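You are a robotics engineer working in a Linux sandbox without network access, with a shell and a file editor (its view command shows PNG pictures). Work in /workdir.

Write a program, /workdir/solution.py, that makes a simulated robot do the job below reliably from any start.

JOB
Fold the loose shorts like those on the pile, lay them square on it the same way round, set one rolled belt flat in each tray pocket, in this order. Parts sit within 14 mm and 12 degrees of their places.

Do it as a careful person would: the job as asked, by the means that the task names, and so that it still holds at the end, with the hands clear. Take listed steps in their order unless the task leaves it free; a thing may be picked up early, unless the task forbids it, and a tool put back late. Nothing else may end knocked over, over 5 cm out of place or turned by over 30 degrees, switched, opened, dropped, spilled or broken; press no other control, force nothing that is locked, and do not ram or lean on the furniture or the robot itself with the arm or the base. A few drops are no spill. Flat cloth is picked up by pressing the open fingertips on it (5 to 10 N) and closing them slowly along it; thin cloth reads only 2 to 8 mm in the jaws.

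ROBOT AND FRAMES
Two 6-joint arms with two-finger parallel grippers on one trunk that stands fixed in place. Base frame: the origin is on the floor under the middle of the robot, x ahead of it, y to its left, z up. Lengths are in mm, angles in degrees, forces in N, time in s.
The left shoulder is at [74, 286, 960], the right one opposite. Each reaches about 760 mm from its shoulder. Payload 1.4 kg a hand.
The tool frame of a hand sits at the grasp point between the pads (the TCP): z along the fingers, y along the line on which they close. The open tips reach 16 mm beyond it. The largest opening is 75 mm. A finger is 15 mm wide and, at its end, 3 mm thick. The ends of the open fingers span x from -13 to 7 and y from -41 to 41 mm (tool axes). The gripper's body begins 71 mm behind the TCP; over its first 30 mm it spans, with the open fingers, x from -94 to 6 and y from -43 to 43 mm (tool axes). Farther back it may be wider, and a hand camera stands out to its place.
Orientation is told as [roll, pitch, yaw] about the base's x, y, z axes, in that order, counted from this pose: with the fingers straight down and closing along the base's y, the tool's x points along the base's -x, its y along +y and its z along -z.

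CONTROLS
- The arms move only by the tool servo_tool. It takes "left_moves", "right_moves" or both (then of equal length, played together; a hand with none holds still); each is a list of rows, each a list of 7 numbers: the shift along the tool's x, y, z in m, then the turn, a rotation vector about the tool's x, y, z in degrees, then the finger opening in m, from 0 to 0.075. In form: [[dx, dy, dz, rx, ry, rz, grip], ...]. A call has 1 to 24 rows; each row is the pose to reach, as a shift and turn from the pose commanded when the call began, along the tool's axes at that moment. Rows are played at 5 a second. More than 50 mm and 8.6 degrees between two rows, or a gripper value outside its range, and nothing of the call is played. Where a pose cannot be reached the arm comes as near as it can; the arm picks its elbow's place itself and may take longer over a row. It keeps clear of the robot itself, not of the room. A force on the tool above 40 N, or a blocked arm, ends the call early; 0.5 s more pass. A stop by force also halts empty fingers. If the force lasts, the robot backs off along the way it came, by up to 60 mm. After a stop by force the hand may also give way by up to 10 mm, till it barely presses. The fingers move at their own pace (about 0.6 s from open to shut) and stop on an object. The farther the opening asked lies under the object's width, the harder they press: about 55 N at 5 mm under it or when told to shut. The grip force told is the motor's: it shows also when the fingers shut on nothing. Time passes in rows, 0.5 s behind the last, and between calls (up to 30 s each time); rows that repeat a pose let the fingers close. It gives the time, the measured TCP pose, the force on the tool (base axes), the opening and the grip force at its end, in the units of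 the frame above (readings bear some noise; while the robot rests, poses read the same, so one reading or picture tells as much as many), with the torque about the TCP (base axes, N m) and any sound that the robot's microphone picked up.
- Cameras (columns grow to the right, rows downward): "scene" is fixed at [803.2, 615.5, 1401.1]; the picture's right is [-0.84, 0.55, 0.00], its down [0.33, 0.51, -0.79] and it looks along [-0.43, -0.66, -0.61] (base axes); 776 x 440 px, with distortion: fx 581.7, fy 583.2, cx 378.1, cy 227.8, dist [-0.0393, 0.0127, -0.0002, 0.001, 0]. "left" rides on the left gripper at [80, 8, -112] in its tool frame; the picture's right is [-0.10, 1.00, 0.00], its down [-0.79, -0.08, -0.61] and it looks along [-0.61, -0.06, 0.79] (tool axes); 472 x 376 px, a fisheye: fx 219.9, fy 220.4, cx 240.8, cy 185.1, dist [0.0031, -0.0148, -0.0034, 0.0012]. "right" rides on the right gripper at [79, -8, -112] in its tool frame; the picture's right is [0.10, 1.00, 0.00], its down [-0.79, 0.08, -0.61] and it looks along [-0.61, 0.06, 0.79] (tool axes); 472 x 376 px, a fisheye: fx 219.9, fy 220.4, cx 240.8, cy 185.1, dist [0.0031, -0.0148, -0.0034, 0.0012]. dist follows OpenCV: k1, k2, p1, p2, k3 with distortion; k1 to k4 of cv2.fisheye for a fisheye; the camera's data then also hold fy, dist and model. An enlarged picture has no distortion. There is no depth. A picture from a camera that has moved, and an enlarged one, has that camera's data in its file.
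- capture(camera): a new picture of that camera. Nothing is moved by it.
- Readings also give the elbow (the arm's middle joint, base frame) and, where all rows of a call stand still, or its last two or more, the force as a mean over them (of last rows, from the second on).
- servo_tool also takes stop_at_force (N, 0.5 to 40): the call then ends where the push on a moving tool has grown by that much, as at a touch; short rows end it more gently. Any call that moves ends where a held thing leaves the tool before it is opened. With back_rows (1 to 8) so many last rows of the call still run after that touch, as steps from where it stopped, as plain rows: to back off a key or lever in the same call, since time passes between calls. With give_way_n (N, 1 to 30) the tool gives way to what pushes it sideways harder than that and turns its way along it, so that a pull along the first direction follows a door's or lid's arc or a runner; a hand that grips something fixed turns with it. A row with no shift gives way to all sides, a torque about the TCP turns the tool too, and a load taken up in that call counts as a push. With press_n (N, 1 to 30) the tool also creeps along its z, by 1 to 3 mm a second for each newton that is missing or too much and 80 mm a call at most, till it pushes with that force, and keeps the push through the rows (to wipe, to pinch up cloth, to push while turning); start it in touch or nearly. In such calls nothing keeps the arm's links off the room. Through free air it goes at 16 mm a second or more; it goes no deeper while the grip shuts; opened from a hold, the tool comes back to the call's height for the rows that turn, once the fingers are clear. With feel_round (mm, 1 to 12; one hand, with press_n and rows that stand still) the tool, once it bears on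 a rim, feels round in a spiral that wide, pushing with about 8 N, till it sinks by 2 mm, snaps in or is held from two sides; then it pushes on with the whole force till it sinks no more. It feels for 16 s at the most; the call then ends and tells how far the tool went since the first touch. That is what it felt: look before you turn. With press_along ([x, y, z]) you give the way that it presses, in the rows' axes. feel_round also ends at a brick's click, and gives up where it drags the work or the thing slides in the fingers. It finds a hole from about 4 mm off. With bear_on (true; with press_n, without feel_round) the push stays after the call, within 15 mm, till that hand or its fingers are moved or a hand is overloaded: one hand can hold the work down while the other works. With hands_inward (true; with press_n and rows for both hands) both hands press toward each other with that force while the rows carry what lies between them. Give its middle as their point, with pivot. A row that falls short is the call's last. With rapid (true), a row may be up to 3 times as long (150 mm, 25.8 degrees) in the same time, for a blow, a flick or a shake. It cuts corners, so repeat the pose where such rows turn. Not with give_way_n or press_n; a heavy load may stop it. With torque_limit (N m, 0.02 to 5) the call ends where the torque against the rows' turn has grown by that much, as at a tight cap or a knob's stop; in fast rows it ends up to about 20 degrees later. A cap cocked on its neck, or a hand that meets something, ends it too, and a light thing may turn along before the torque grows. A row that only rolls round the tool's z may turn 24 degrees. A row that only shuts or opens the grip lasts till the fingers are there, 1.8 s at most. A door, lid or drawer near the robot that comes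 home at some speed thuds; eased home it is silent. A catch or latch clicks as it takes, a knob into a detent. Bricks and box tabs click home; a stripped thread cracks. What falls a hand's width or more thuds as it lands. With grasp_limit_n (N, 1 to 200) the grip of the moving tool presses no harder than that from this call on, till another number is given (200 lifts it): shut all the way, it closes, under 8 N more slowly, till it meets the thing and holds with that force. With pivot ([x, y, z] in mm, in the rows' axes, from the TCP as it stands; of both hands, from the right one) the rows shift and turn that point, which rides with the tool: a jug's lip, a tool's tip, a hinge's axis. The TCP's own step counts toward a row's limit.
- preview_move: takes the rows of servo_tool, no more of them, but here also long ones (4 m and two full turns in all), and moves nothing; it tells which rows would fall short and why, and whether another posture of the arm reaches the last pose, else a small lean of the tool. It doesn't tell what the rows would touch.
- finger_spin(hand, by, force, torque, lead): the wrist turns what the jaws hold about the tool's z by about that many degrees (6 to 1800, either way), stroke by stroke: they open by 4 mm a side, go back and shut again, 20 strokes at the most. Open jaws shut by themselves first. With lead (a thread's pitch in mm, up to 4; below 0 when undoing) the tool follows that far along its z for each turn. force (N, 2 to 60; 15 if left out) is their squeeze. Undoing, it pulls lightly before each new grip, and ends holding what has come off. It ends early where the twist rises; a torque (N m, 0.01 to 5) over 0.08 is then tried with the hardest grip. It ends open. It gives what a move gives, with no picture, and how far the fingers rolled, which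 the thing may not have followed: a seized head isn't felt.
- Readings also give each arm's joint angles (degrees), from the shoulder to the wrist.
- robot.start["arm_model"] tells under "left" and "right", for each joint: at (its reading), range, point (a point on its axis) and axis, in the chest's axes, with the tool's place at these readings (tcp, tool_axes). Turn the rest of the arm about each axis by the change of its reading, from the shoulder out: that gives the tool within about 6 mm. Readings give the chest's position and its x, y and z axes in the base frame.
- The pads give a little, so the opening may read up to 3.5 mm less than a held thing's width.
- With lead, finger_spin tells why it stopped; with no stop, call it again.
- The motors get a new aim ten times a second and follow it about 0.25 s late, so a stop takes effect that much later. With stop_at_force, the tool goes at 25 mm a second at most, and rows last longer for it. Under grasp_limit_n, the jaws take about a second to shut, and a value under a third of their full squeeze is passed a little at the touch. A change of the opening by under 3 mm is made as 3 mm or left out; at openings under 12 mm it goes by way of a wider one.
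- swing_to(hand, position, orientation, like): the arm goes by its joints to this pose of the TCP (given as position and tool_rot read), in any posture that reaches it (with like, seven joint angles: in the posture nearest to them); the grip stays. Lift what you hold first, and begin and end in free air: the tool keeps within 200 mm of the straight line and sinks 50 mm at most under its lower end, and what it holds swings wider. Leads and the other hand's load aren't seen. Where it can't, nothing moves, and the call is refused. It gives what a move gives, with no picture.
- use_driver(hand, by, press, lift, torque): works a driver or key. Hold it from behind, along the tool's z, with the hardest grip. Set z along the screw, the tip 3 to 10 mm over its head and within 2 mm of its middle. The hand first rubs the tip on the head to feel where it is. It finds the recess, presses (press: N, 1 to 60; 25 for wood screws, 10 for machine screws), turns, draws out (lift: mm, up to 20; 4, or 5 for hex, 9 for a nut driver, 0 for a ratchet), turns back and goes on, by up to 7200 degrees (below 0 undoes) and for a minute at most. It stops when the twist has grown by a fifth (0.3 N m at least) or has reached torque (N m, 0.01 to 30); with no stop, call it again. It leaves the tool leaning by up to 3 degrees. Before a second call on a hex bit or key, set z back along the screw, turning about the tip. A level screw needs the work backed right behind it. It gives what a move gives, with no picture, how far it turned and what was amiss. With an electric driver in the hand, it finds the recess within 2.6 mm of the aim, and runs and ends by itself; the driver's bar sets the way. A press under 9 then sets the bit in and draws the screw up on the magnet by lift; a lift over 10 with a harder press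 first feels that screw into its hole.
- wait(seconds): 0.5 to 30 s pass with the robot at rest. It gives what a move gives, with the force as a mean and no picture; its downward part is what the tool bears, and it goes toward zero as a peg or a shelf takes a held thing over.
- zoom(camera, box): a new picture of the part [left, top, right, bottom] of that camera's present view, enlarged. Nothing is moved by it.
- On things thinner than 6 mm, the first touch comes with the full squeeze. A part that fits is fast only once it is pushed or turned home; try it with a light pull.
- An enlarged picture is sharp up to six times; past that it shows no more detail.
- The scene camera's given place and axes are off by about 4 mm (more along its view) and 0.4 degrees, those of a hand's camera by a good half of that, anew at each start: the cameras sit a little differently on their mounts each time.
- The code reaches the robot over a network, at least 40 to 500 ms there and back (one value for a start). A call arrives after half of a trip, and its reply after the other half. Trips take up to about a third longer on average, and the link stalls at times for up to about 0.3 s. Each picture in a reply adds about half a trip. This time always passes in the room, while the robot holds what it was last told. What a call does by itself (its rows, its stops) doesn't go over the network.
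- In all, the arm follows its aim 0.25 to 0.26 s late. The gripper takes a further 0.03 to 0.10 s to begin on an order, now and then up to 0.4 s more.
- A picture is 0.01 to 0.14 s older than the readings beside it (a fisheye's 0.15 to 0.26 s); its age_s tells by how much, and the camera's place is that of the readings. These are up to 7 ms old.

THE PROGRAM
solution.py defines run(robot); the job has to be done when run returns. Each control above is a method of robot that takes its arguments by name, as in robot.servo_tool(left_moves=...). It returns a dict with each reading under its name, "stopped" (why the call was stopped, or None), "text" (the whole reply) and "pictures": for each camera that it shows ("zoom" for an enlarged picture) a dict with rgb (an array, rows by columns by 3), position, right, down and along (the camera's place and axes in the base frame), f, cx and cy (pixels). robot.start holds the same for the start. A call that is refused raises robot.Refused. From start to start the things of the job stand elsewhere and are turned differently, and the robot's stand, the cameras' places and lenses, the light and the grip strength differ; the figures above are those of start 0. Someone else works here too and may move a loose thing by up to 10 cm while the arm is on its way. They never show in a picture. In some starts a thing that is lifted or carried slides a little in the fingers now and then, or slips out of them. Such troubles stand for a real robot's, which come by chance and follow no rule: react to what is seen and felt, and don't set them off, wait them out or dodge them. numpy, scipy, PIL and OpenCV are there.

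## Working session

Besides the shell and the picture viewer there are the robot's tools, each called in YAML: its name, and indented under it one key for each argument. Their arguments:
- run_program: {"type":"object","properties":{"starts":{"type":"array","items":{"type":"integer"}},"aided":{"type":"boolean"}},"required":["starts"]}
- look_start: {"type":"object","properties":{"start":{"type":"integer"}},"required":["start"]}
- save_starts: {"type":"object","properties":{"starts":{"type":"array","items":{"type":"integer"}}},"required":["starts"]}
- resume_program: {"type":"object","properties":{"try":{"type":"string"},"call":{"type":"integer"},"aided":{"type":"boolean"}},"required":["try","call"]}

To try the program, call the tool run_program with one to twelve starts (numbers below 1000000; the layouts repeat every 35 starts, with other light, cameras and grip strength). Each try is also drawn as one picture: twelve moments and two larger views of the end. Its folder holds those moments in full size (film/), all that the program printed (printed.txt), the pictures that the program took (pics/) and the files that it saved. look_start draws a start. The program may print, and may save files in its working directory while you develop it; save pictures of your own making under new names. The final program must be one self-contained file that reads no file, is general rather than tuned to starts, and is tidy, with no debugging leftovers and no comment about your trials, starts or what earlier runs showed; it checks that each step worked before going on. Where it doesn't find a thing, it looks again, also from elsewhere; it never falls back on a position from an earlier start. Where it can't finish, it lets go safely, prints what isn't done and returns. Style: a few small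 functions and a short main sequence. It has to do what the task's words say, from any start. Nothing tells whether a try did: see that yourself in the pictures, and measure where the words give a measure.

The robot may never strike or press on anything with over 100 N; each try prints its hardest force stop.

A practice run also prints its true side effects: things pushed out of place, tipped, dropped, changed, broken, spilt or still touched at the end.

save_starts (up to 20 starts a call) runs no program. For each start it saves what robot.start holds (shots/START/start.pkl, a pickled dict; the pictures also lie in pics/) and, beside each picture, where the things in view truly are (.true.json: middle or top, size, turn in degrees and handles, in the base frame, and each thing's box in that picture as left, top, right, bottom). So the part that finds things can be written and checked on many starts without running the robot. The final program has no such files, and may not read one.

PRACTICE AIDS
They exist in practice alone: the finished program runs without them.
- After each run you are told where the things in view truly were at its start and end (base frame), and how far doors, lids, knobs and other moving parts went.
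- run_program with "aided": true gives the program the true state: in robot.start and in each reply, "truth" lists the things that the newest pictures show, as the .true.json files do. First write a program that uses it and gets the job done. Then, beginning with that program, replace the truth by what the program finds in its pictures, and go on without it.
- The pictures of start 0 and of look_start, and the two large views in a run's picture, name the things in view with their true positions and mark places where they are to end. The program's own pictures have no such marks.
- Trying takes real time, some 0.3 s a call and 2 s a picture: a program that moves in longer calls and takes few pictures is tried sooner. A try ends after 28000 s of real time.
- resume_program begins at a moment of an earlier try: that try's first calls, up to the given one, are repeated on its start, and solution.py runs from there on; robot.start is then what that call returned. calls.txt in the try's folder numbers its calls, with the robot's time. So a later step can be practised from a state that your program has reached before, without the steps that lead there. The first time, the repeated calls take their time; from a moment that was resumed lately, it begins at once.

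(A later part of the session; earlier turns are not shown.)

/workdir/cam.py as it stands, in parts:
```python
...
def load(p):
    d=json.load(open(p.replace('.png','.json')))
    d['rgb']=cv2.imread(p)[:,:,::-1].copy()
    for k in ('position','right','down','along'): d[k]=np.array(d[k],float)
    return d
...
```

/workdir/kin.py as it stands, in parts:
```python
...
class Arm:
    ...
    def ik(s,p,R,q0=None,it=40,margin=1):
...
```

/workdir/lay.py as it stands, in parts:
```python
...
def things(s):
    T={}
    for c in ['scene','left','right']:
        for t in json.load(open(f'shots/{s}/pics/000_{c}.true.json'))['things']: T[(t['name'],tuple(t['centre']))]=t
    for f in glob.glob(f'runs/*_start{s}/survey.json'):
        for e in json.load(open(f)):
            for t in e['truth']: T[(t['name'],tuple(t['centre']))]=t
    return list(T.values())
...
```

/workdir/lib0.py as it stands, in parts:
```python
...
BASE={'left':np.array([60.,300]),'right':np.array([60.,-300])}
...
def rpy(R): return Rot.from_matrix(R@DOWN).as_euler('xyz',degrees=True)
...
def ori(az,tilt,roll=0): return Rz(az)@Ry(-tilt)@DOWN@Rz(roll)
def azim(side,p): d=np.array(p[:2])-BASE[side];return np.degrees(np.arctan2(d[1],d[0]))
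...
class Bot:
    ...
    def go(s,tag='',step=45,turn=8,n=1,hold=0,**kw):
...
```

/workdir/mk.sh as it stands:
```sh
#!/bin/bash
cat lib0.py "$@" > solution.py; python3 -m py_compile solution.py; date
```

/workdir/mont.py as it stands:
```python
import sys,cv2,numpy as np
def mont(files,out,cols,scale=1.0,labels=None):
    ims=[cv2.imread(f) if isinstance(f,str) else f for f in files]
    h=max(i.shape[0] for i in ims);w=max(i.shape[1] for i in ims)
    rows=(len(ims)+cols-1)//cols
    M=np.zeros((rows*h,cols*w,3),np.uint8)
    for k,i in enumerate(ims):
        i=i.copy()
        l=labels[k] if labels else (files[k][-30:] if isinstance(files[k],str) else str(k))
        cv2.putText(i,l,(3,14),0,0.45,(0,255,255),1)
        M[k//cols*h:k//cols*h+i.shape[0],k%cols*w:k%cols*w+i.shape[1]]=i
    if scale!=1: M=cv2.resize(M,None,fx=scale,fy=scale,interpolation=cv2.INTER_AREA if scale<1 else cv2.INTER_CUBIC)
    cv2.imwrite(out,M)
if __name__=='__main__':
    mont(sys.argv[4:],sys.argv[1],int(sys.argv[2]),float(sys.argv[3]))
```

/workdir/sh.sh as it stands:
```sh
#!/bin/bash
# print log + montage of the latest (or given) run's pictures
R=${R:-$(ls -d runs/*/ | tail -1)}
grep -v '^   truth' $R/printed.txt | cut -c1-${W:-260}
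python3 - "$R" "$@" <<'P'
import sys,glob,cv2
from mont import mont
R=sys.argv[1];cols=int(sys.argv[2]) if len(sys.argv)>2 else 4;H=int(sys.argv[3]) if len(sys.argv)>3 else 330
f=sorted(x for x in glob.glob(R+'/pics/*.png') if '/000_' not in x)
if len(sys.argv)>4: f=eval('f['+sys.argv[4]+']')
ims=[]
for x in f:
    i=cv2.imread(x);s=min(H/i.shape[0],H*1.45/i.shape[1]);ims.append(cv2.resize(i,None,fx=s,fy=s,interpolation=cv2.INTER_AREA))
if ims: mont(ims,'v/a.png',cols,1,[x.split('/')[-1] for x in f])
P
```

resume_program:
  try: "011_start5"
  call: 42
  aided: true

```text
start 5: the program ran to its end; ended at 93 s after 17 calls; force stops 0; side effects: none; picture: runs/013_start5/film.png
truly, at the start (base frame, mm): blue work shorts middle [489.0, 44.0, 773.0], its own corners (two of the hem, then the upper outer ends) [[443.0, 60.0, 741.0], [441.0, -54.0, 741.0], [548.0, -76.0, 747.0], [583.0, 44.0, 742.0]], the middle of its top edge [511.0, -30.0, 741.0], 18% lying open; orange tray middle [680.0, -356.0, 751.0], turned -85.0 degrees; rolled belt middle [352.0, -369.0, 758.0], turned -151.0 degrees; rolled belt middle [323.0, -481.0, 758.0], turned -66.0 degrees; rolled belt middle [530.0, -169.0, 758.0], turned -95.0 degrees; rolled belt middle [359.0, -256.0, 758.0], turned -165.0 degrees; clip body middle [320.0, -560.0, 759.0], turned -86.0 degrees; clip body middle [405.0, -564.0, 759.0], turned -97.0 degrees; clip body middle [490.0, -568.0, 759.0], turned -81.0 degrees; lot tag middle [565.0, -560.0, 759.0], turned -82.0 degrees
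truly, at the end (base frame, mm): blue work shorts middle [534.0, 43.0, 752.0], its own corners (two of the hem, then the upper outer ends) [[658.0, 280.0, 742.0], [703.0, -122.0, 741.0], [432.0, -67.0, 772.0], [476.0, -44.0, 745.0]], the middle of its top edge [418.0, 73.0, 745.0], 53% lying open; orange tray middle [680.0, -356.0, 751.0], turned -85.0 degrees; rolled belt middle [352.0, -369.0, 758.0], turned -151.0 degrees; rolled belt middle [323.0, -481.0, 758.0], turned -66.0 degrees; rolled belt middle [530.0, -169.0, 758.0], turned -95.0 degrees; rolled belt middle [359.0, -256.0, 758.0], turned -165.0 degrees; folded work shorts middle [532.0, 429.0, 764.0], turned -93.0 degrees; folded work shorts middle [523.0, 420.0, 748.0], turned -95.0 degrees; clip body middle [320.0, -560.0, 759.0], turned -86.0 degrees
7  -64.9 1231.2] err=[ 1.7  7.6 -3.8] rerr=[-0.4  1.5  1.3] F=[-3.3, 0.2, -3.1] w=2.9 gf=53.4 q=[26.7, 46.4, 0.0, 33.0, 14.2, 100.4, -89.3]
   T [[688, 291, 770], [700, -115, 789], [672, -74, 1227], [726, 273, 1225]] neck [690.0, 78.0, 1236.0] open 0.15 top 1241.0 {}
lay t=69.0 real=46 left p=[342.5 282.  772.1] err=[ 17.5 -10.5  10.1] rerr=[-1.3 -3.   0.3] F=[0.8, -0.9, 3.5] w=2.6 gf=14.1 q=[-8.9, 18.2, 0.0, 167.6, -43.4, 83.7, 83.9]
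lay t=69.0 real=46 right p=[349.2 -63.5 776.4] err=[24.2  9.  14.4] rerr=[ 1.8 -2.9 -0.1] F=[1.0, 1.4, 3.8] w=2.9 gf=54.4 q=[54.5, 28.8, 0.0, 136.2, -16.8, 112.6, -56.6]
   T [[681, 288, 742], [703, -122, 741], [334, -80, 787], [369, 267, 746]] neck [374.0, 75.0, 787.0] open 0.71 top 800.0 {}
open t=71.4 real=61 right p=[347.  -67.4 772.7] err=[22.   5.1 10.7] rerr=[ 1.  -2.3 -0.6] F=[1.0, -0.5, 0.2] w=29.9 gf=0.0 q=[54.5, 29.2, 0.0, 136.2, -16.0, 112.9, -56.1]
away t=74.6 real=80 right p=[ 290.3 -199.7 1004.1] err=[10.3  0.3  4.1] rerr=[-0.1 -2.1 -0.2] F=[-2.8, 0.5, -3.9] w=29.9 gf=0.1 q=[21.4, -18.7, 0.0, 115.7, 57.9, 81.2, -21.8]
arc t=79.6 real=110 left p=[392.5 115.2 922.7] err=[ 7.  -0.8  6.7] rerr=[-0.9 -1.1  1.1] F=[-1.6, 2.4, -2.1] w=2.6 gf=13.9 q=[35.8, -3.2, 0.0, 133.5, 1.6, 110.2, 18.2]
   T [[677, 288, 742], [703, -122, 741], [436, -65, 770], [419, 114, 886]] neck [416.0, 74.0, 746.0] open 0.6 top 908.0 {}
   T [[677, 288, 742], [703, -122, 741], [436, -65, 770], [419, 114, 886]] neck [416.0, 74.0, 746.0] open 0.6 top 908.0 {}
arc t=85.1 real=145 left p=[462.5 -61.4 783.6] err=[16.5 -1.4 13.6] rerr=[-0.7 -1.4  1.4] F=[-2.2, 2.9, 1.2] w=2.6 gf=12.5 q=[51.5, 51.6, 0.0, 86.9, 9.5, 108.7, -62.4]
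   T [[658, 280, 742], [703, -122, 741], [435, -65, 770], [481, -47, 745]] neck [418.0, 72.0, 745.0] open 0.52 top 791.0 {}
   T [[658, 280, 742], [703, -122, 741], [435, -65, 770], [481, -47, 745]] neck [418.0, 72.0, 745.0] open 0.52 top 791.0 {}
open t=87.8 real=162 left p=[463.5 -64.2 784.1] err=[17.5 -4.2 14.1] rerr=[-0.9 -1.7  1.2] F=[-0.1, -0.1, -0.1] w=30.4 gf=0.0 q=[51.7, 52.0, 0.0, 86.2, 9.4, 108.8, -62.5]
away t=91.7 real=175 left p=[ 334.8  143.6 1025.4] err=[ 4.8 -6.4  5.4] rerr=[-0.6 -1.3  0.3] F=[1.9, -1.1, 0.2] w=0.0 gf=41.6 q=[29.9, 4.3, 0.0, 89.2, 70.1, 95.6, 19.4]
   T [[658, 280, 742], [703, -122, 741], [432, -67, 772], [476, -44, 745]] neck [418.0, 73.0, 745.0] open 0.53 top 791.0 {}
   T [[658, 280, 742], [703, -122, 741], [432, -67, 772], [476, -44, 745]] neck [418.0, 73.0, 745.0] open 0.53 top 791.0 {}
```

```bash
cd /workdir && ./sh.sh 3 440 >/dev/null
```

```text
(no output)
```

View /workdir/v/a.png

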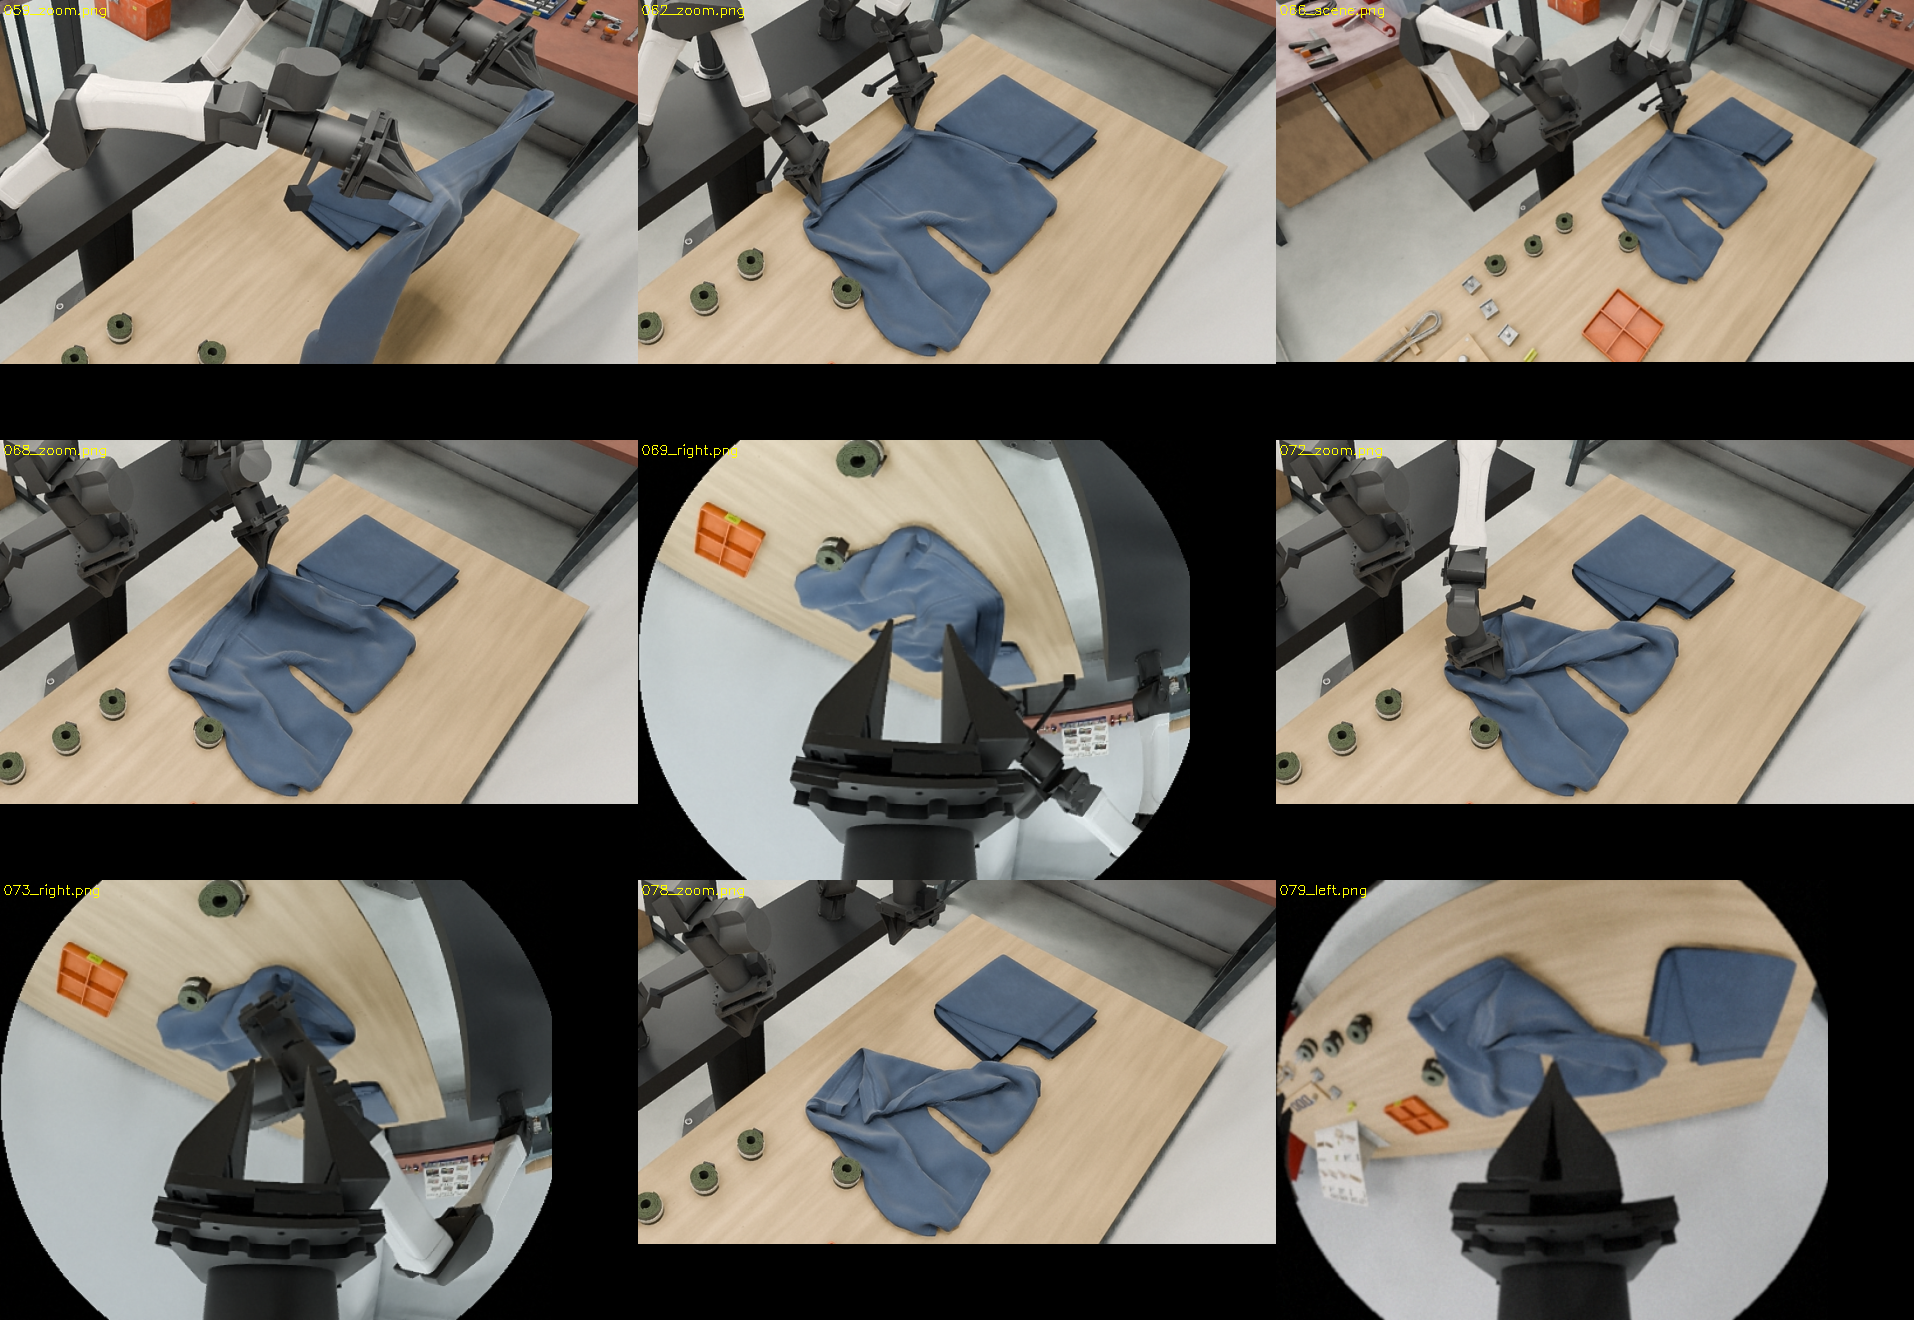

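```bash
cd /workdir && python3 - <<'P'
from lay import *
for s in [0,2,4,6,9,13,14]:
    print(s,[(t['centre'],t['size'],t['yaw'],t['tilt'],t['foot_top_z']) for t in things(s) if 'folded' in t['name']])
P
cat > e5.py <<'P'
def run(robot):
    b=Bot(robot)
    def pile():
        r=robot.capture(camera='left');print([(t['centre'],t['yaw']) for t in r['truth'] if 'folded' in t['name']])
    R=ori(30,10,0)
    b.go(left=[([300,560,980],R,0),([325,620,850],R)],tag='over');pile()
    b.go(left=([325,620,753],R),step=25,hold=2,tag='down');pile()
    b.go(left=([420,620,753],R),step=10,stop_at_force=20,tag='push');pile()
    b.go(left=[([325,620,760],R),([325,620,900],R)],tag='up');pile()
P
./mk.sh e5.py
```

```text
0 [([502.0, 572.0, 764.0], [317.0, 278.0, 16.0], -95.0, 0, [756.0, 772.0]), ([493.0, 566.0, 748.0], [317.0, 278.0, 16.0], -97.0, 0, [737.0, 758.0])]
2 [([391.0, 665.0, 764.0], [317.0, 278.0, 16.0], -85.0, 0, [756.0, 772.0]), ([385.0, 655.0, 748.0], [317.0, 278.0, 16.0], -87.0, 0, [737.0, 758.0])]
4 [([494.0, 837.0, 764.0], [317.0, 278.0, 16.0], -84.0, 0, [756.0, 772.0]), ([489.0, 827.0, 748.0], [317.0, 278.0, 16.0], -87.0, 0, [737.0, 758.0])]
6 [([487.0, 877.0, 764.0], [317.0, 278.0, 16.0], -89.0, 0, [756.0, 772.0]), ([480.0, 863.0, 748.0], [317.0, 278.0, 16.0], -92.0, 0, [737.0, 758.0])]
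9 [([446.0, 727.0, 764.0], [317.0, 278.0, 16.0], -113.0, 0, [756.0, 772.0]), ([449.0, 731.0, 748.0], [317.0, 278.0, 16.0], -116.0, 0, [737.0, 758.0])]
13 [([626.0, 642.0, 764.0], [317.0, 278.0, 16.0], -91.0, 0, [756.0, 772.0]), ([618.0, 630.0, 748.0], [317.0, 278.0, 16.0], -93.0, 0, [737.0, 758.0])]
14 [([414.0, 927.0, 764.0], [317.0, 278.0, 16.0], -82.0, 0, [756.0, 772.0]), ([409.0, 918.0, 748.0], [317.0, 278.0, 16.0], -85.0, 0, [737.0, 758.0])]
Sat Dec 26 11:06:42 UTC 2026
```

run_program:
  starts: [0]
  aided: true

```text
start 0: the program ran to its end; ended at 14 s after 8 calls; force stops 0; side effects: none; picture: runs/014_start0/film.png
truly, at the start (base frame, mm): blue work shorts middle [502.0, 260.0, 773.0], its own corners (two of the hem, then the upper outer ends) [[454.0, 252.0, 741.0], [507.0, 150.0, 741.0], [611.0, 182.0, 747.0], [585.0, 304.0, 742.0]], the middle of its top edge [557.0, 205.0, 741.0], 18% lying open; orange tray middle [664.0, -195.0, 751.0], turned 157.0 degrees; rolled belt middle [431.0, -27.0, 758.0], turned 160.0 degrees; rolled belt middle [360.0, -319.0, 758.0], turned 90.0 degrees; rolled belt middle [483.0, -180.0, 758.0], turned -83.0 degrees; rolled belt middle [498.0, -279.0, 758.0], turned -80.0 degrees; clip body middle [370.0, -410.0, 759.0], turned -86.0 degrees; looped wire rope middle [380.0, -715.0, 759.0], turned -90.0 degrees; clip body middle [455.0, -414.0, 759.0], turned -97.0 degrees; rope rest middle [380.0, -700.0, 747.0], turned -90.0 degrees; clip body middle [540.0, -418.0, 759.0], turned -81.0 degrees
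truly, at the end (base frame, mm): blue work shorts middle [502.0, 260.0, 773.0], its own corners (two of the hem, then the upper outer ends) [[454.0, 252.0, 741.0], [507.0, 150.0, 741.0], [611.0, 182.0, 747.0], [585.0, 304.0, 742.0]], the middle of its top edge [557.0, 205.0, 741.0], 18% lying open; orange tray middle [664.0, -195.0, 751.0], turned 157.0 degrees; rolled belt middle [431.0, -27.0, 758.0], turned 160.0 degrees; rolled belt middle [360.0, -319.0, 758.0], turned 90.0 degrees; rolled belt middle [483.0, -180.0, 758.0], turned -83.0 degrees; rolled belt middle [498.0, -279.0, 758.0], turned -80.0 degrees; folded work shorts middle [525.0, 564.0, 748.0], turned -102.0 degrees; folded work shorts middle [547.0, 562.0, 764.0], turned -103.0 degrees; clip body middle [370.0, -410.0, 759.0], turned -86.0 degrees; looped wire rope middle [380.0, -715.0, 759.0], turned -90.0 degrees; clip body middle [455.0, -414.0, 759.0], turned -97.0 degrees; rope rest middle [380.0, -700.0, 747.0], turned -90.0 degrees; clip body middle [540.0, -418.0, 759.0], turned -81.0 degrees
over t=3.9 real=3 left p=[325.3 619.3 849. ] err=[ 0.3 -0.7 -1. ] rerr=[-0.   0.2  0. ] F=[-5.8, -7.5, -1.3] w=0.0 gf=42.0 q=[-49.5, 36.6, 0.0, 85.2, 48.9, 86.8, -19.3]
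[([502.0, 572.0, 764.0], -95.0), ([493.0, 566.0, 748.0], -97.0)]
down t=6.2 real=7 left p=[326.7 622.6 761. ] err=[1.7 2.6 8. ] rerr=[ 0.5 -0.2 -0. ] F=[-0.1, 0.3, 3.3] w=0.0 gf=42.1 q=[-49.7, 45.4, 0.0, 92.1, 32.6, 86.8, -19.5]
[([502.0, 572.0, 764.0], -95.0), ([493.0, 566.0, 748.0], -97.0)]
push t=11.1 real=15 left p=[394.6 624.8 759.3] err=[-25.4   4.8   6.3] rerr=[0.6 4.6 0.9] F=[-11.6, -6.1, 4.2] w=0.0 gf=42.1 q=[-42.5, 59.0, 0.0, 66.5, 47.7, 91.5, -11.9]
[([525.0, 564.0, 748.0], -102.0), ([547.0, 562.0, 764.0], -103.0)]
up t=13.4 real=20 left p=[338.4 616.4 883.6] err=[ 13.4  -3.6 -16.4] rerr=[-0.9 -4.1 -1. ] F=[-2.3, -1.8, -2.2] w=0.0 gf=41.7 q=[-49.5, 34.0, 0.0, 81.4, 53.3, 82.9, -19.5]
[([525.0, 564.0, 748.0], -102.0), ([547.0, 562.0, 764.0], -103.0)]
```

```bash
cd /workdir && cat > e5.py <<'P'
def run(robot):
    b=Bot(robot)
    def pile():
        r=robot.capture(camera='left');print('   P',sorted([(t['centre'][::-1],t['yaw'],t['tilt']) for t in r['truth'] if 'folded' in t['name']]))
    # layout 9: top (446,727) yaw -113
    c=np.array([446,727.]);a=np.radians(-113+90);u=np.array([np.cos(a),np.sin(a)]);v=np.array([-u[1],u[0]])
    p=c-40*u-40*v
    R=ori(azim('left',p),22,0)
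    b.go(left=[([300,560,980],R,75),([*p,850],R)],tag='over');pile()
    b.go(left=([*p,745],R),step=25,hold=2,tag='down');pile()
    b.go(left=([*(p+[-20,-80]),745],R),step=15,tag='drag');pile()
    b.go(left=([*(p+[-20,-80]),710],R),step=15,tag='more');pile()
    b.go(left=([*(p+[0,20]),710],R),step=15,tag='back');pile()
    b.go(left=([*p,900],R),tag='up');pile()
P
./mk.sh e5.py
```

```text
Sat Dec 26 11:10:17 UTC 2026
```

run_program:
  starts: [9]
  aided: true

```text
start 9: the program ran to its end; ended at 13 s after 12 calls; force stops 0; side effects: none; picture: runs/015_start9/film.png
truly, at the start (base frame, mm): blue work shorts middle [383.0, 352.0, 773.0], its own corners (two of the hem, then the upper outer ends) [[336.0, 364.0, 741.0], [344.0, 249.0, 741.0], [452.0, 237.0, 747.0], [477.0, 360.0, 742.0]], the middle of its top edge [411.0, 280.0, 741.0], 18% lying open; orange tray middle [534.0, -118.0, 751.0], turned -9.0 degrees; rolled belt middle [322.0, 100.0, 758.0], turned -37.0 degrees; rolled belt middle [395.0, -97.0, 758.0], turned 51.0 degrees; rolled belt middle [319.0, -8.0, 758.0], turned -161.0 degrees; rolled belt middle [334.0, -220.0, 758.0], turned -100.0 degrees; looped wire rope middle [280.0, -615.0, 759.0], turned -90.0 degrees; clip body middle [270.0, -310.0, 759.0], turned -86.0 degrees; clip body middle [355.0, -314.0, 759.0], turned -97.0 degrees; rope rest middle [280.0, -600.0, 747.0], turned -90.0 degrees; clip body middle [440.0, -318.0, 759.0], turned -81.0 degrees; lot tag middle [515.0, -310.0, 759.0], turned -82.0 degrees
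truly, at the end (base frame, mm): blue work shorts middle [383.0, 352.0, 773.0], its own corners (two of the hem, then the upper outer ends) [[336.0, 364.0, 741.0], [344.0, 249.0, 741.0], [452.0, 237.0, 747.0], [477.0, 360.0, 742.0]], the middle of its top edge [411.0, 280.0, 741.0], 18% lying open; orange tray middle [534.0, -118.0, 751.0], turned -9.0 degrees; rolled belt middle [322.0, 100.0, 758.0], turned -37.0 degrees; rolled belt middle [395.0, -97.0, 758.0], turned 51.0 degrees; rolled belt middle [319.0, -8.0, 758.0], turned -161.0 degrees; rolled belt middle [334.0, -220.0, 758.0], turned -100.0 degrees; folded work shorts middle [447.0, 727.0, 764.0], turned -113.0 degrees; folded work shorts middle [450.0, 731.0, 748.0], turned -116.0 degrees; looped wire rope middle [280.0, -615.0, 759.0], turned -90.0 degrees; clip body middle [270.0, -310.0, 759.0], turned -86.0 degrees; clip body middle [355.0, -314.0, 759.0], turned -97.0 degrees; rope rest middle [280.0, -600.0, 747.0], turned -90.0 degrees; clip body middle [440.0, -318.0, 759.0], turned -81.0 degrees
over t=3.6 real=5 left p=[392.6 706.1 851.1] err=[-1.   0.3  1.1] rerr=[ 0.3  0.2 -0.1] F=[-5.2, -8.8, -2.1] w=75.0 gf=0.1 q=[-50.6, 51.1, 0.0, 60.8, 46.0, 90.2, -0.2]
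   P [([748.0, 731.0, 449.0], -116.0, 0), ([764.0, 727.0, 446.0], -113.0, 0)]
down t=5.6 real=11 left p=[394.9 712.  796.7] err=[ 1.3  6.2 51.7] rerr=[1.9 0.1 0.5] F=[0.6, -2.4, 18.2] w=74.8 gf=0.1 q=[-50.4, 54.9, 0.0, 66.8, 35.0, 91.5, 0.1]
   P [([748.0, 731.0, 449.0], -116.0, 0), ([763.0, 727.0, 446.0], -113.0, 0)]
drag t=7.5 real=14 left p=[392.6 698.8 799.7] err=[19.  73.  54.7] rerr=[14.5 -6.8  3.1] F=[1.6, 10.0, 7.0] w=74.5 gf=0.1 q=[-48.4, 42.4, 0.0, 94.6, 5.8, 96.3, 2.5]
   P [([748.0, 731.0, 449.0], -116.0, 0), ([763.0, 727.0, 447.0], -113.0, 0)]
more t=8.8 real=19 left p=[393.8 698.9 795.6] err=[20.2 73.1 85.6] rerr=[14.7 -6.8  3.3] F=[-11.5, -2.9, 23.8] w=74.8 gf=0.1 q=[-48.2, 43.0, 0.0, 94.8, 4.8, 96.6, 2.7]
   P [([748.0, 731.0, 449.0], -116.0, 0), ([763.0, 727.0, 447.0], -113.0, 0)]
back t=10.8 real=24 left p=[394.6 711.5 792.2] err=[  1.  -14.3  82.2] rerr=[-0.9  2.2  1.5] F=[-5.7, -13.5, 27.9] w=74.5 gf=0.1 q=[-50.5, 58.9, 0.0, 59.4, 41.8, 91.6, 1.2]
   P [([748.0, 731.0, 450.0], -116.0, 0), ([763.0, 727.0, 447.0], -113.0, 0)]
up t=12.5 real=29 left p=[395.2 705.  896.3] err=[ 1.6 -0.8 -3.7] rerr=[0.4 0.5 0.8] F=[-5.9, -6.5, -2.2] w=75.0 gf=0.1 q=[-50.1, 50.7, 0.0, 51.1, 56.2, 91.0, 0.9]
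   P [([748.0, 731.0, 450.0], -116.0, 0), ([764.0, 727.0, 447.0], -113.0, 0)]
```

```bash
cd /workdir && cat an1.py; cat e2.py; python3 - <<'P'
import pickle,json
d=pickle.load(open('shots/5/start.pkl','rb'))
print(json.dumps(d['arm_model']['left']))
print([k for k in d]); print({k:v for k,v in d['pictures']['left'].items() if k!='rgb'})
t=json.load(open('shots/5/pics/000_right.true.json'));print(t.keys());print(t['things'][:3])
P
which gcc cc g++ clang; python3 -c "import numba" ; python3 -c "import scipy,cv2,numpy;print(scipy.__version__,cv2.__version__,numpy.__version__)"
```

```text
from cam import *
from kin import *
from scipy.optimize import least_squares
np.set_printoptions(precision=1,suppress=True,linewidth=200)
import itertools
def cor(t):
    c=np.array(list(itertools.product([-.5,.5],repeat=3)))*t['size']
    return Rot.from_euler('z',t['yaw'],degrees=True).apply(c)+t['centre']
def moved(p,x):
    q=dict(p);R=Rot.from_rotvec(x[:3],degrees=True).as_matrix()
    for k in('right','down','along'): q[k]=R@p[k]
    q['position']=p['position']+x[3:];return q
for s in range(0,12):
    d=pickle.load(open(f'shots/{s}/start.pkl','rb'))
    o=f'{s:2d}'
    for c in ['left','right']:
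        p=load(f'shots/{s}/pics/000_{c}.png');T=[t for t in json.load(open(f'shots/{s}/pics/000_{c}.true.json'))['things'] if t['name'] in('rolled belt',)]
        T=[t for t in json.load(open(f'shots/{s}/pics/000_{c}.true.json'))['things'] if 'box' in t and t['name'] in('rolled belt','clip body','lot tag','orange tray')]
        def res(x):
            q=moved(p,x);r=[]
            for t in T:
                u=project(q,cor(t));bb=np.r_[u.min(0),u.max(0)];b=np.array(t['box'])
                sz=(b[2:]-b[:2])/(bb[2:]-bb[:2])
                r+=list((project(q,t['centre'])-(b[:2]+b[2:])/2)*(t['name']!='orange tray'))
            return np.r_[r,x[3:]/15]
        f=least_squares(res,np.zeros(6),loss='cauchy',f_scale=1.5)
        R=Rot.from_rotvec(f.x[:3],degrees=True);tcp=np.array(d[c+'_position'])
        e=p['position']+f.x[3:]+R.apply(tcp-p['position'])-tcp
        o+=f" {c} n={len(T)} rot={f.x[:3]} cam={f.x[3:]} tcp={e} med={np.median(np.abs(f.fun[:-3])):.1f} |"
    print(o)
import json,pickle
def run(robot):
    b=Bot(robot)
    out=[]
    def shot(cam,box=None):
        r=robot.zoom(camera=cam,box=box) if box else robot.capture(camera=cam)
        out.append(dict(cam=cam,truth=r['truth'],read={k:v for k,v in b.last.items() if k.startswith(('left_','right_'))}))
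    def pol(h,az,r,z,t,roll=0):
        p=np.r_[BASE[h]+r*np.array([np.cos(np.radians(az)),np.sin(np.radians(az))]),z]
        return p,ori(az,t,roll),0
    b.go(left=pol('left',0,330,1030,16),right=pol('right',25,330,1030,16),hold=2)
    shot('left');shot('right')
    b.go(left=pol('left',52,430,1040,30),hold=2)
    shot('left')
    shot('left',[120,0,360,200])
    json.dump(out,open('survey.json','w'))
{"at": [49.69, 28.47, 0.0, 68.45, 82.78, 89.63, 49.44], "range": [[-148.0, 173.0], [-88.0, 118.0], [0.0, 0.0], [2.0, 175.0], [-88.0, 88.0], [2.0, 178.0], [-118.0, 118.0]], "point": [[60.0, 300.0, -40.9], [72.9, 284.7, 0.0], [72.9, 284.7, 0.0], [154.3, 188.8, 232.1], [316.3, -2.2, 262.1], [342.2, -32.6, 188.3], [316.5, -2.8, 152.8]], "axis": [[0.0, 0.0, -1.0], [0.7626, 0.6469, 0.0], [0.0, 0.0, 0.0], [0.7626, 0.6469, 0.0], [0.7626, 0.6469, 0.0], [0.6469, -0.7626, 0.0051], [0.0016, 0.0081, 1.0]], "slides": [false, false, false, false, false, false, false], "tcp": [272.3, -3.7, 21.9], "tool_axes": [[-1.0, 0.0044, 0.0016], [0.0044, 1.0, -0.0081], [-0.0016, -0.0081, -1.0]]}
['stopped', 'text', 'time_s', 'left_position', 'left_tool_rot', 'left_wrist_force', 'left_torque', 'left_gripper_width', 'left_grip_force', 'left_joint angles', 'left_elbow', 'right_position', 'right_tool_rot', 'right_wrist_force', 'right_torque', 'right_gripper_width', 'right_grip_force', 'right_joint angles', 'right_elbow', 'chest position', 'chest axes', 'pictures', 'arm_model']
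{'position': array([ 193.3,    6. , 1093.7]), 'right': array([ 0.1028,  0.9947, -0.0082]), 'down': array([ 0.7866, -0.0763,  0.6129]), 'along': array([ 0.609 , -0.0695, -0.7901]), 'f': 219.9, 'cx': 240.8, 'cy': 185.1, 'fy': 220.4, 'dist': array([ 0.0031, -0.0148, -0.0034,  0.0012]), 'model': 'fisheye', 'age_s': 0.219}
dict_keys(['time_s', 'things'])
[{'name': 'blue work shorts', 'centre': [489.0, 44.0, 773.0], 'corners': [[536.0, 166.0, 741.0], [382.0, 111.0, 779.0], [438.0, -71.0, 744.0], [606.0, -17.0, 749.0]], 'top_z': 855.0, 'own_corners': [[443.0, 60.0, 741.0], [441.0, -54.0, 741.0], [548.0, -76.0, 747.0], [583.0, 44.0, 742.0]], 'lies_open': 0.18, 'neck': [511.0, -30.0, 741.0], 'box': [318, 139, 412, 234]}, {'name': 'orange tray', 'centre': [680.0, -356.0, 751.0], 'size': [150.0, 150.0, 22.0], 'yaw': -85.0, 'tilt': 0, 'foot_top_z': [740.0, 762.0], 'box': [173, 211, 223, 254]}, {'name': 'rolled belt', 'centre': [352.0, -369.0, 758.0], 'size': [54.0, 55.0, 36.0], 'yaw': -151.0, 'tilt': 0, 'foot_top_z': [740.0, 776.0], 'box': [160, 89, 200, 129]}]
1.16.1 4.12.0 2.3.5which: no gcc in (/usr/local/sbin:/usr/local/bin:/usr/sbin:/usr/bin:/sbin:/bin)
which: no cc in (/usr/local/sbin:/usr/local/bin:/usr/sbin:/usr/bin:/sbin:/bin)
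which: no g++ in (/usr/local/sbin:/usr/local/bin:/usr/sbin:/usr/bin:/sbin:/bin)
which: no clang in (/usr/local/sbin:/usr/local/bin:/usr/sbin:/usr/bin:/sbin:/bin)
Traceback (most recent call last):
  File "<string>", line 1, in <module>
    import numba
ModuleNotFoundError: No module named 'numba'
```

```bash
cd /workdir && cat > mkposes.py <<'P'
import numpy as np,pickle,json,sys
from lib0 import *
from kin import Arm
d=pickle.load(open('shots/5/start.pkl','rb'))
rng=np.random.default_rng(1)
out={}
for h in ['left','right']:
    A=Arm(d,h);L=[]
    while len(L)<36:
        az=rng.uniform(-55,30) if h=='left' else rng.uniform(-25,50)
        r=rng.uniform(280,620);z=rng.uniform(900,1300)
        p=np.r_[BASE[h]+r*np.array([np.cos(np.radians(az)),np.sin(np.radians(az))]),z]
        if (h=='left' and p[1]<-60) or (h=='right' and p[1]>60) or p[0]<260: continue
        R=ori(az+rng.uniform(-50,50),rng.uniform(0,80),rng.uniform(-100,100))
        q,e=A.ik(p,R,it=80,margin=6)
        if e>1: continue
        cam=p+R@[80,0,-112];al=R@[-.61,0,.79];dn=R@[-.79,0,-.61]
        tg=np.array([450,-250,750.])-cam;tg/=np.linalg.norm(tg)
        if tg@al<0.72 or (tg@dn>-0.05 and abs(tg@np.cross(dn,al))<0.4) or cam[2]<900: continue
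        L.append((q,p,R))
    # greedy order
    cur=A.at;O=[]
    while L:
        i=int(np.argmin([np.abs(l[0]-cur).max() for l in L]));cur=L[i][0];O.append(L.pop(i))
    out[h]=[[*np.round(p).tolist(),*np.round(rpy(R),1).tolist()] for q,p,R in O]
print('POSES=',out)
P
python3 mkposes.py > e6.py; cat >> e6.py <<'P'
import json,pickle
def run(robot):
    out=[]
    def shot(cam,last):
        r=robot.capture(camera=cam)
        out.append(dict(cam=cam,pic=r['pictures'][cam],truth=r['truth'],read={k:v for k,v in last.items() if k.startswith(cam)}))
    b=Bot(robot)
    b.report=lambda *a:None
    b.go(left=([280,500,1050],ori(40,25),0),right=(None,None,0))
    for h in ['right','left']:
        for P in POSES[h]:
            try: r=robot.swing_to(hand=h,position=P[:3],orientation=P[3:])
            except robot.Refused as e: print('ref',str(e)[:80]);continue
            r=robot.wait(seconds=0.6)
            shot(h,r)
        if h=='right': robot.swing_to(hand=h,position=[200,-560,1100],orientation=rpy(ori(-60,30)).tolist())
    pickle.dump(out,open('cal.pkl','wb'))
P
./mk.sh e6.py
```

```text
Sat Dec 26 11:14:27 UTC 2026
```

run_program:
  starts: [5,40,75]
  aided: true

```text
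start 5: the program ran to its end; ended at 245 s after 218 calls; force stops 0; side effects: none; picture: runs/016_start5/film.png
truly, at the start (base frame, mm): blue work shorts middle [489.0, 44.0, 773.0], its own corners (two of the hem, then the upper outer ends) [[443.0, 60.0, 741.0], [441.0, -54.0, 741.0], [548.0, -76.0, 747.0], [583.0, 44.0, 742.0]], the middle of its top edge [511.0, -30.0, 741.0], 18% lying open; orange tray middle [680.0, -356.0, 751.0], turned -85.0 degrees; rolled belt middle [352.0, -369.0, 758.0], turned -151.0 degrees; rolled belt middle [323.0, -481.0, 758.0], turned -66.0 degrees; rolled belt middle [530.0, -169.0, 758.0], turned -95.0 degrees; rolled belt middle [359.0, -256.0, 758.0], turned -165.0 degrees; clip body middle [320.0, -560.0, 759.0], turned -86.0 degrees; clip body middle [405.0, -564.0, 759.0], turned -97.0 degrees; clip body middle [490.0, -568.0, 759.0], turned -81.0 degrees; lot tag middle [565.0, -560.0, 759.0], turned -82.0 degrees
truly, at the end (base frame, mm): blue work shorts middle [489.0, 44.0, 773.0], its own corners (two of the hem, then the upper outer ends) [[443.0, 60.0, 741.0], [441.0, -54.0, 741.0], [548.0, -76.0, 747.0], [583.0, 44.0, 742.0]], the middle of its top edge [511.0, -30.0, 741.0], 18% lying open; orange tray middle [680.0, -356.0, 751.0], turned -85.0 degrees; rolled belt middle [352.0, -369.0, 758.0], turned -151.0 degrees; rolled belt middle [323.0, -481.0, 758.0], turned -66.0 degrees; rolled belt middle [530.0, -169.0, 758.0], turned -95.0 degrees; rolled belt middle [359.0, -256.0, 758.0], turned -165.0 degrees; clip body middle [320.0, -560.0, 759.0], turned -86.0 degrees; clip body middle [405.0, -564.0, 759.0], turned -97.0 degrees

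start 40: the program ran to its end; ended at 215 s after 218 calls; force stops 0; side effects: none; picture: runs/016_start40/film.png
truly, at the start (base frame, mm): blue work shorts middle [489.0, 44.0, 773.0], its own corners (two of the hem, then the upper outer ends) [[443.0, 60.0, 741.0], [441.0, -54.0, 741.0], [548.0, -76.0, 747.0], [583.0, 44.0, 742.0]], the middle of its top edge [511.0, -30.0, 741.0], 18% lying open; orange tray middle [680.0, -356.0, 751.0], turned -85.0 degrees; rolled belt middle [352.0, -369.0, 758.0], turned -151.0 degrees; rolled belt middle [323.0, -481.0, 758.0], turned -66.0 degrees; rolled belt middle [530.0, -169.0, 758.0], turned -95.0 degrees; rolled belt middle [359.0, -256.0, 758.0], turned -165.0 degrees; clip body middle [320.0, -560.0, 759.0], turned -86.0 degrees; clip body middle [405.0, -564.0, 759.0], turned -97.0 degrees; clip body middle [490.0, -568.0, 759.0], turned -81.0 degrees; lot tag middle [565.0, -560.0, 759.0], turned -82.0 degrees
truly, at the end (base frame, mm): blue work shorts middle [489.0, 44.0, 773.0], its own corners (two of the hem, then the upper outer ends) [[443.0, 60.0, 741.0], [441.0, -54.0, 741.0], [548.0, -76.0, 747.0], [583.0, 44.0, 742.0]], the middle of its top edge [511.0, -30.0, 741.0], 18% lying open; orange tray middle [680.0, -356.0, 751.0], turned -85.0 degrees; rolled belt middle [352.0, -369.0, 758.0], turned -151.0 degrees; rolled belt middle [323.0, -481.0, 758.0], turned -66.0 degrees; rolled belt middle [530.0, -169.0, 758.0], turned -95.0 degrees; rolled belt middle [359.0, -256.0, 758.0], turned -165.0 degrees; clip body middle [320.0, -560.0, 759.0], turned -86.0 degrees; clip body middle [405.0, -564.0, 759.0], turned -97.0 degrees

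start 75: the program ran to its end; ended at 204 s after 218 calls; force stops 0; side effects: none; picture: runs/016_start75/film.png
truly, at the start (base frame, mm): blue work shorts middle [489.0, 44.0, 773.0], its own corners (two of the hem, then the upper outer ends) [[443.0, 60.0, 741.0], [441.0, -54.0, 741.0], [548.0, -76.0, 747.0], [583.0, 44.0, 742.0]], the middle of its top edge [511.0, -30.0, 741.0], 18% lying open; orange tray middle [680.0, -356.0, 751.0], turned -85.0 degrees; rolled belt middle [352.0, -369.0, 758.0], turned -151.0 degrees; rolled belt middle [323.0, -481.0, 758.0], turned -66.0 degrees; rolled belt middle [530.0, -169.0, 758.0], turned -95.0 degrees; rolled belt middle [359.0, -256.0, 758.0], turned -165.0 degrees; clip body middle [320.0, -560.0, 759.0], turned -86.0 degrees; clip body middle [405.0, -564.0, 759.0], turned -97.0 degrees; clip body middle [490.0, -568.0, 759.0], turned -81.0 degrees; lot tag middle [565.0, -560.0, 759.0], turned -82.0 degrees
truly, at the end (base frame, mm): blue work shorts middle [489.0, 44.0, 773.0], its own corners (two of the hem, then the upper outer ends) [[443.0, 60.0, 741.0], [441.0, -54.0, 741.0], [548.0, -76.0, 747.0], [583.0, 44.0, 742.0]], the middle of its top edge [511.0, -30.0, 741.0], 18% lying open; orange tray middle [680.0, -356.0, 751.0], turned -85.0 degrees; rolled belt middle [352.0, -369.0, 758.0], turned -151.0 degrees; rolled belt middle [323.0, -481.0, 758.0], turned -66.0 degrees; rolled belt middle [530.0, -169.0, 758.0], turned -95.0 degrees; rolled belt middle [359.0, -256.0, 758.0], turned -165.0 degrees; clip body middle [320.0, -560.0, 759.0], turned -86.0 degrees; clip body middle [405.0, -564.0, 759.0], turned -97.0 degrees
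```

```bash
cd /workdir && python3 - <<'P'
import pickle,cv2,numpy as np
from mont import mont
D=pickle.load(open('runs/016_start40/cal.pkl','rb'))
ims=[]
for e in D[::9]:
    im=e['pic']['rgb'][:,:,::-1].copy()
    for t in e['truth']:
        b=t['box'];cv2.rectangle(im,(b[0],b[1]),(b[2],b[3]),(255,0,255),1)
    ims.append(im)
mont(ims,'v/a.png',4,1)
print(D[0]['read']);print(len(D))
P
```

```text
Traceback (most recent call last):
  File "<stdin>", line 8, in <module>
KeyError: 'box'
```

View /workdir/v/a.png

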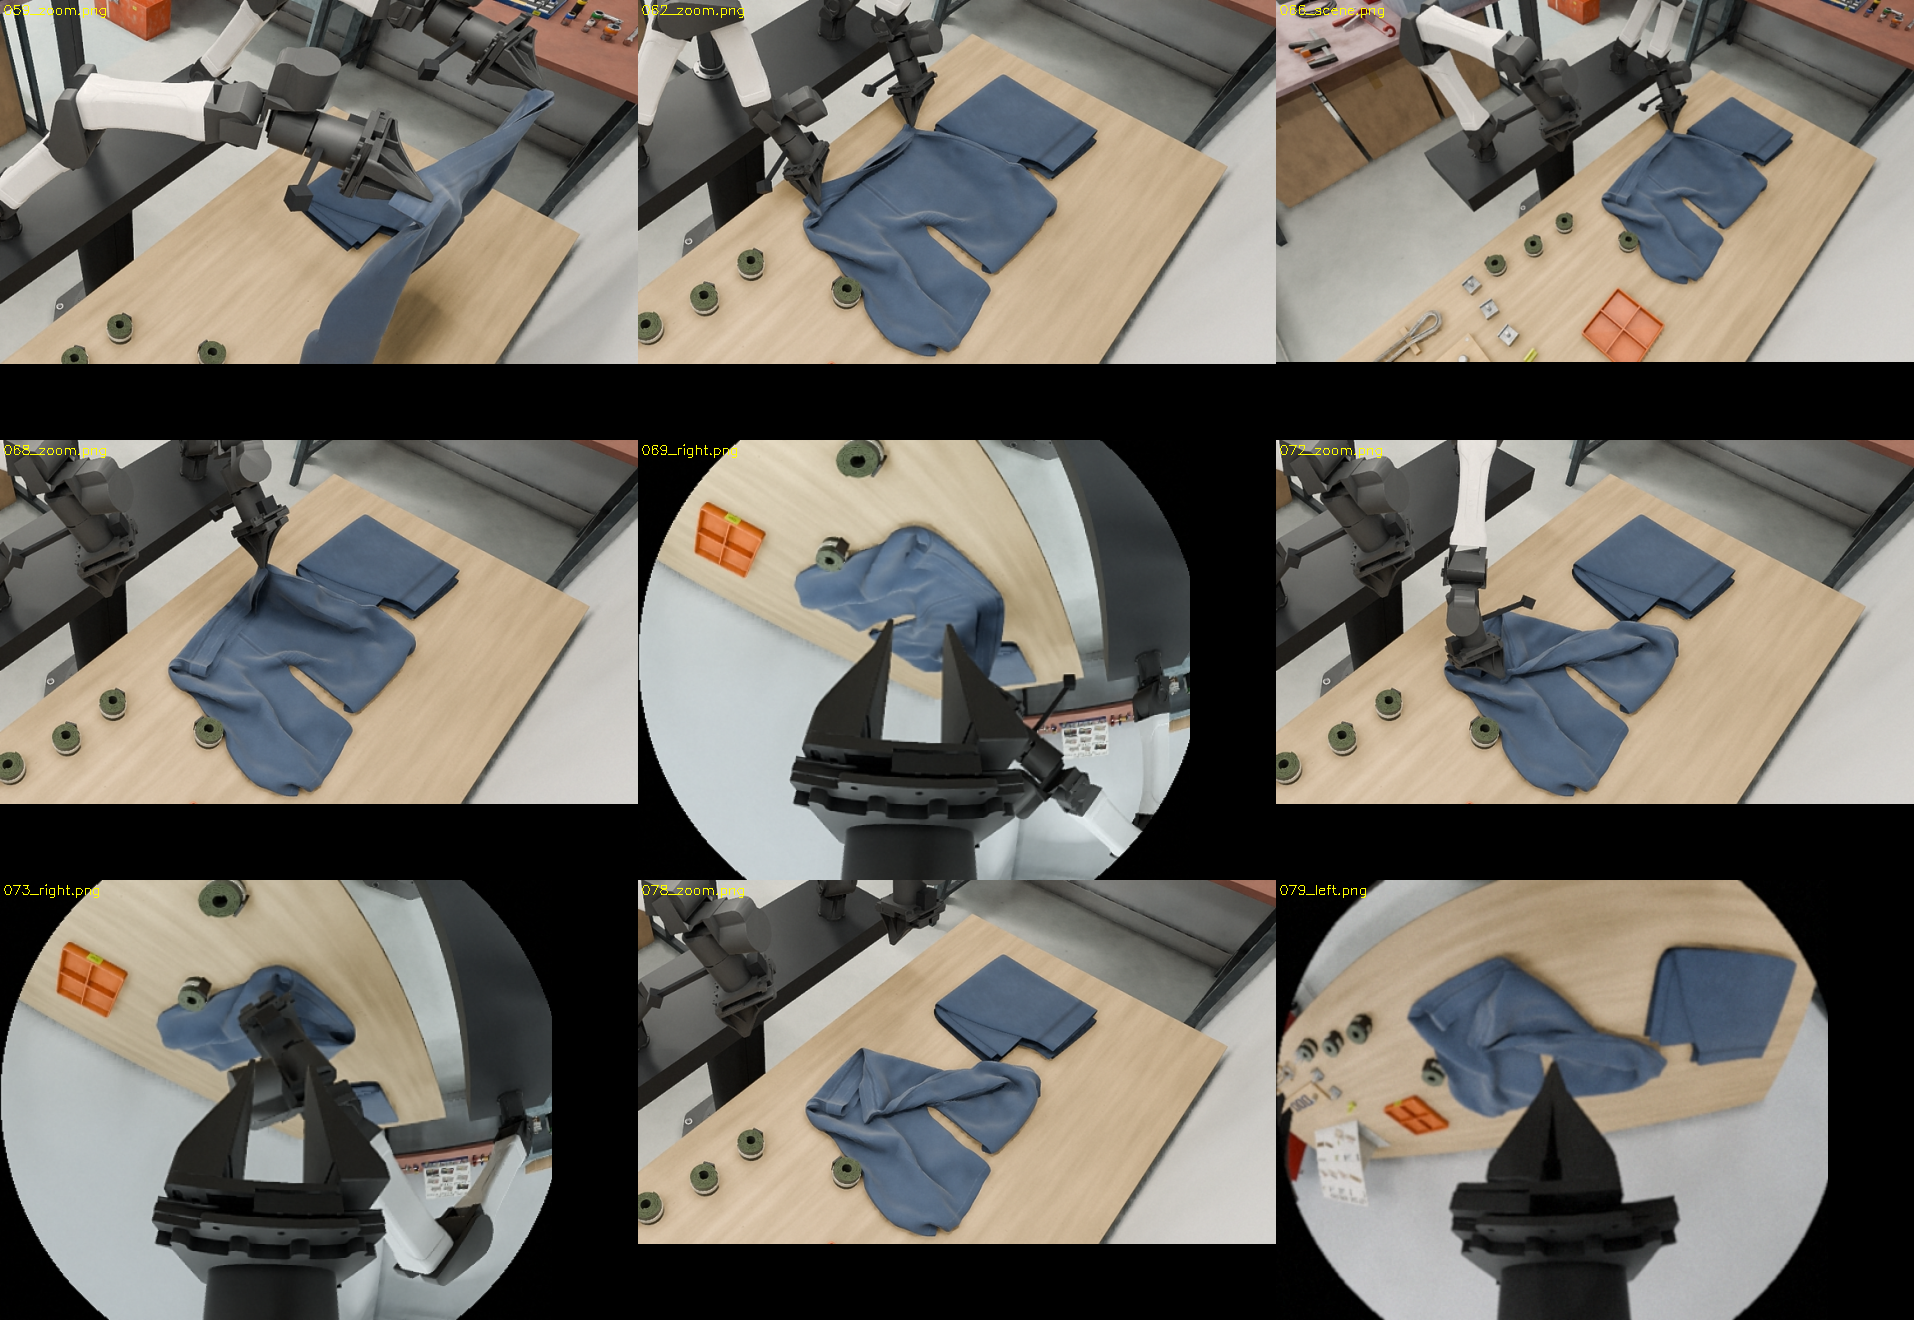

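```bash
cd /workdir && ls runs/016_start40/pics | head -5; python3 - <<'P'
import pickle,cv2,numpy as np
from mont import mont
ims=[]
for s in (5,40,75):
    D=pickle.load(open(f'runs/016_start{s}/cal.pkl','rb'))
    ims+=[e['pic']['rgb'][:,:,::-1].copy() for e in D[s%7::18]]
mont(ims,'v/a.png',4,1)
print(D[0]['read']);print(len(D))
P
```

```text
000_left.json
000_left.png
000_right.json
000_right.png
000_scene.json
{'right_position': [389.9, -278.1, 1026.1], 'right_tool_rot': [-5.9, -21.8, 18.0], 'right_wrist_force': [-0.9, -0.7, -1.6], 'right_mean force': [0.04, -0.39, -0.81], 'right_torque': [0.0, 0.05, -0.02], 'right_gripper_width': 0.0, 'right_grip_force': 41.4, 'right_joint angles': [6.0, 2.0, 0.0, 92.5, 63.0, 91.4, -11.2], 'right_elbow': [88.9, -297.1, 1224.0]}
72
```

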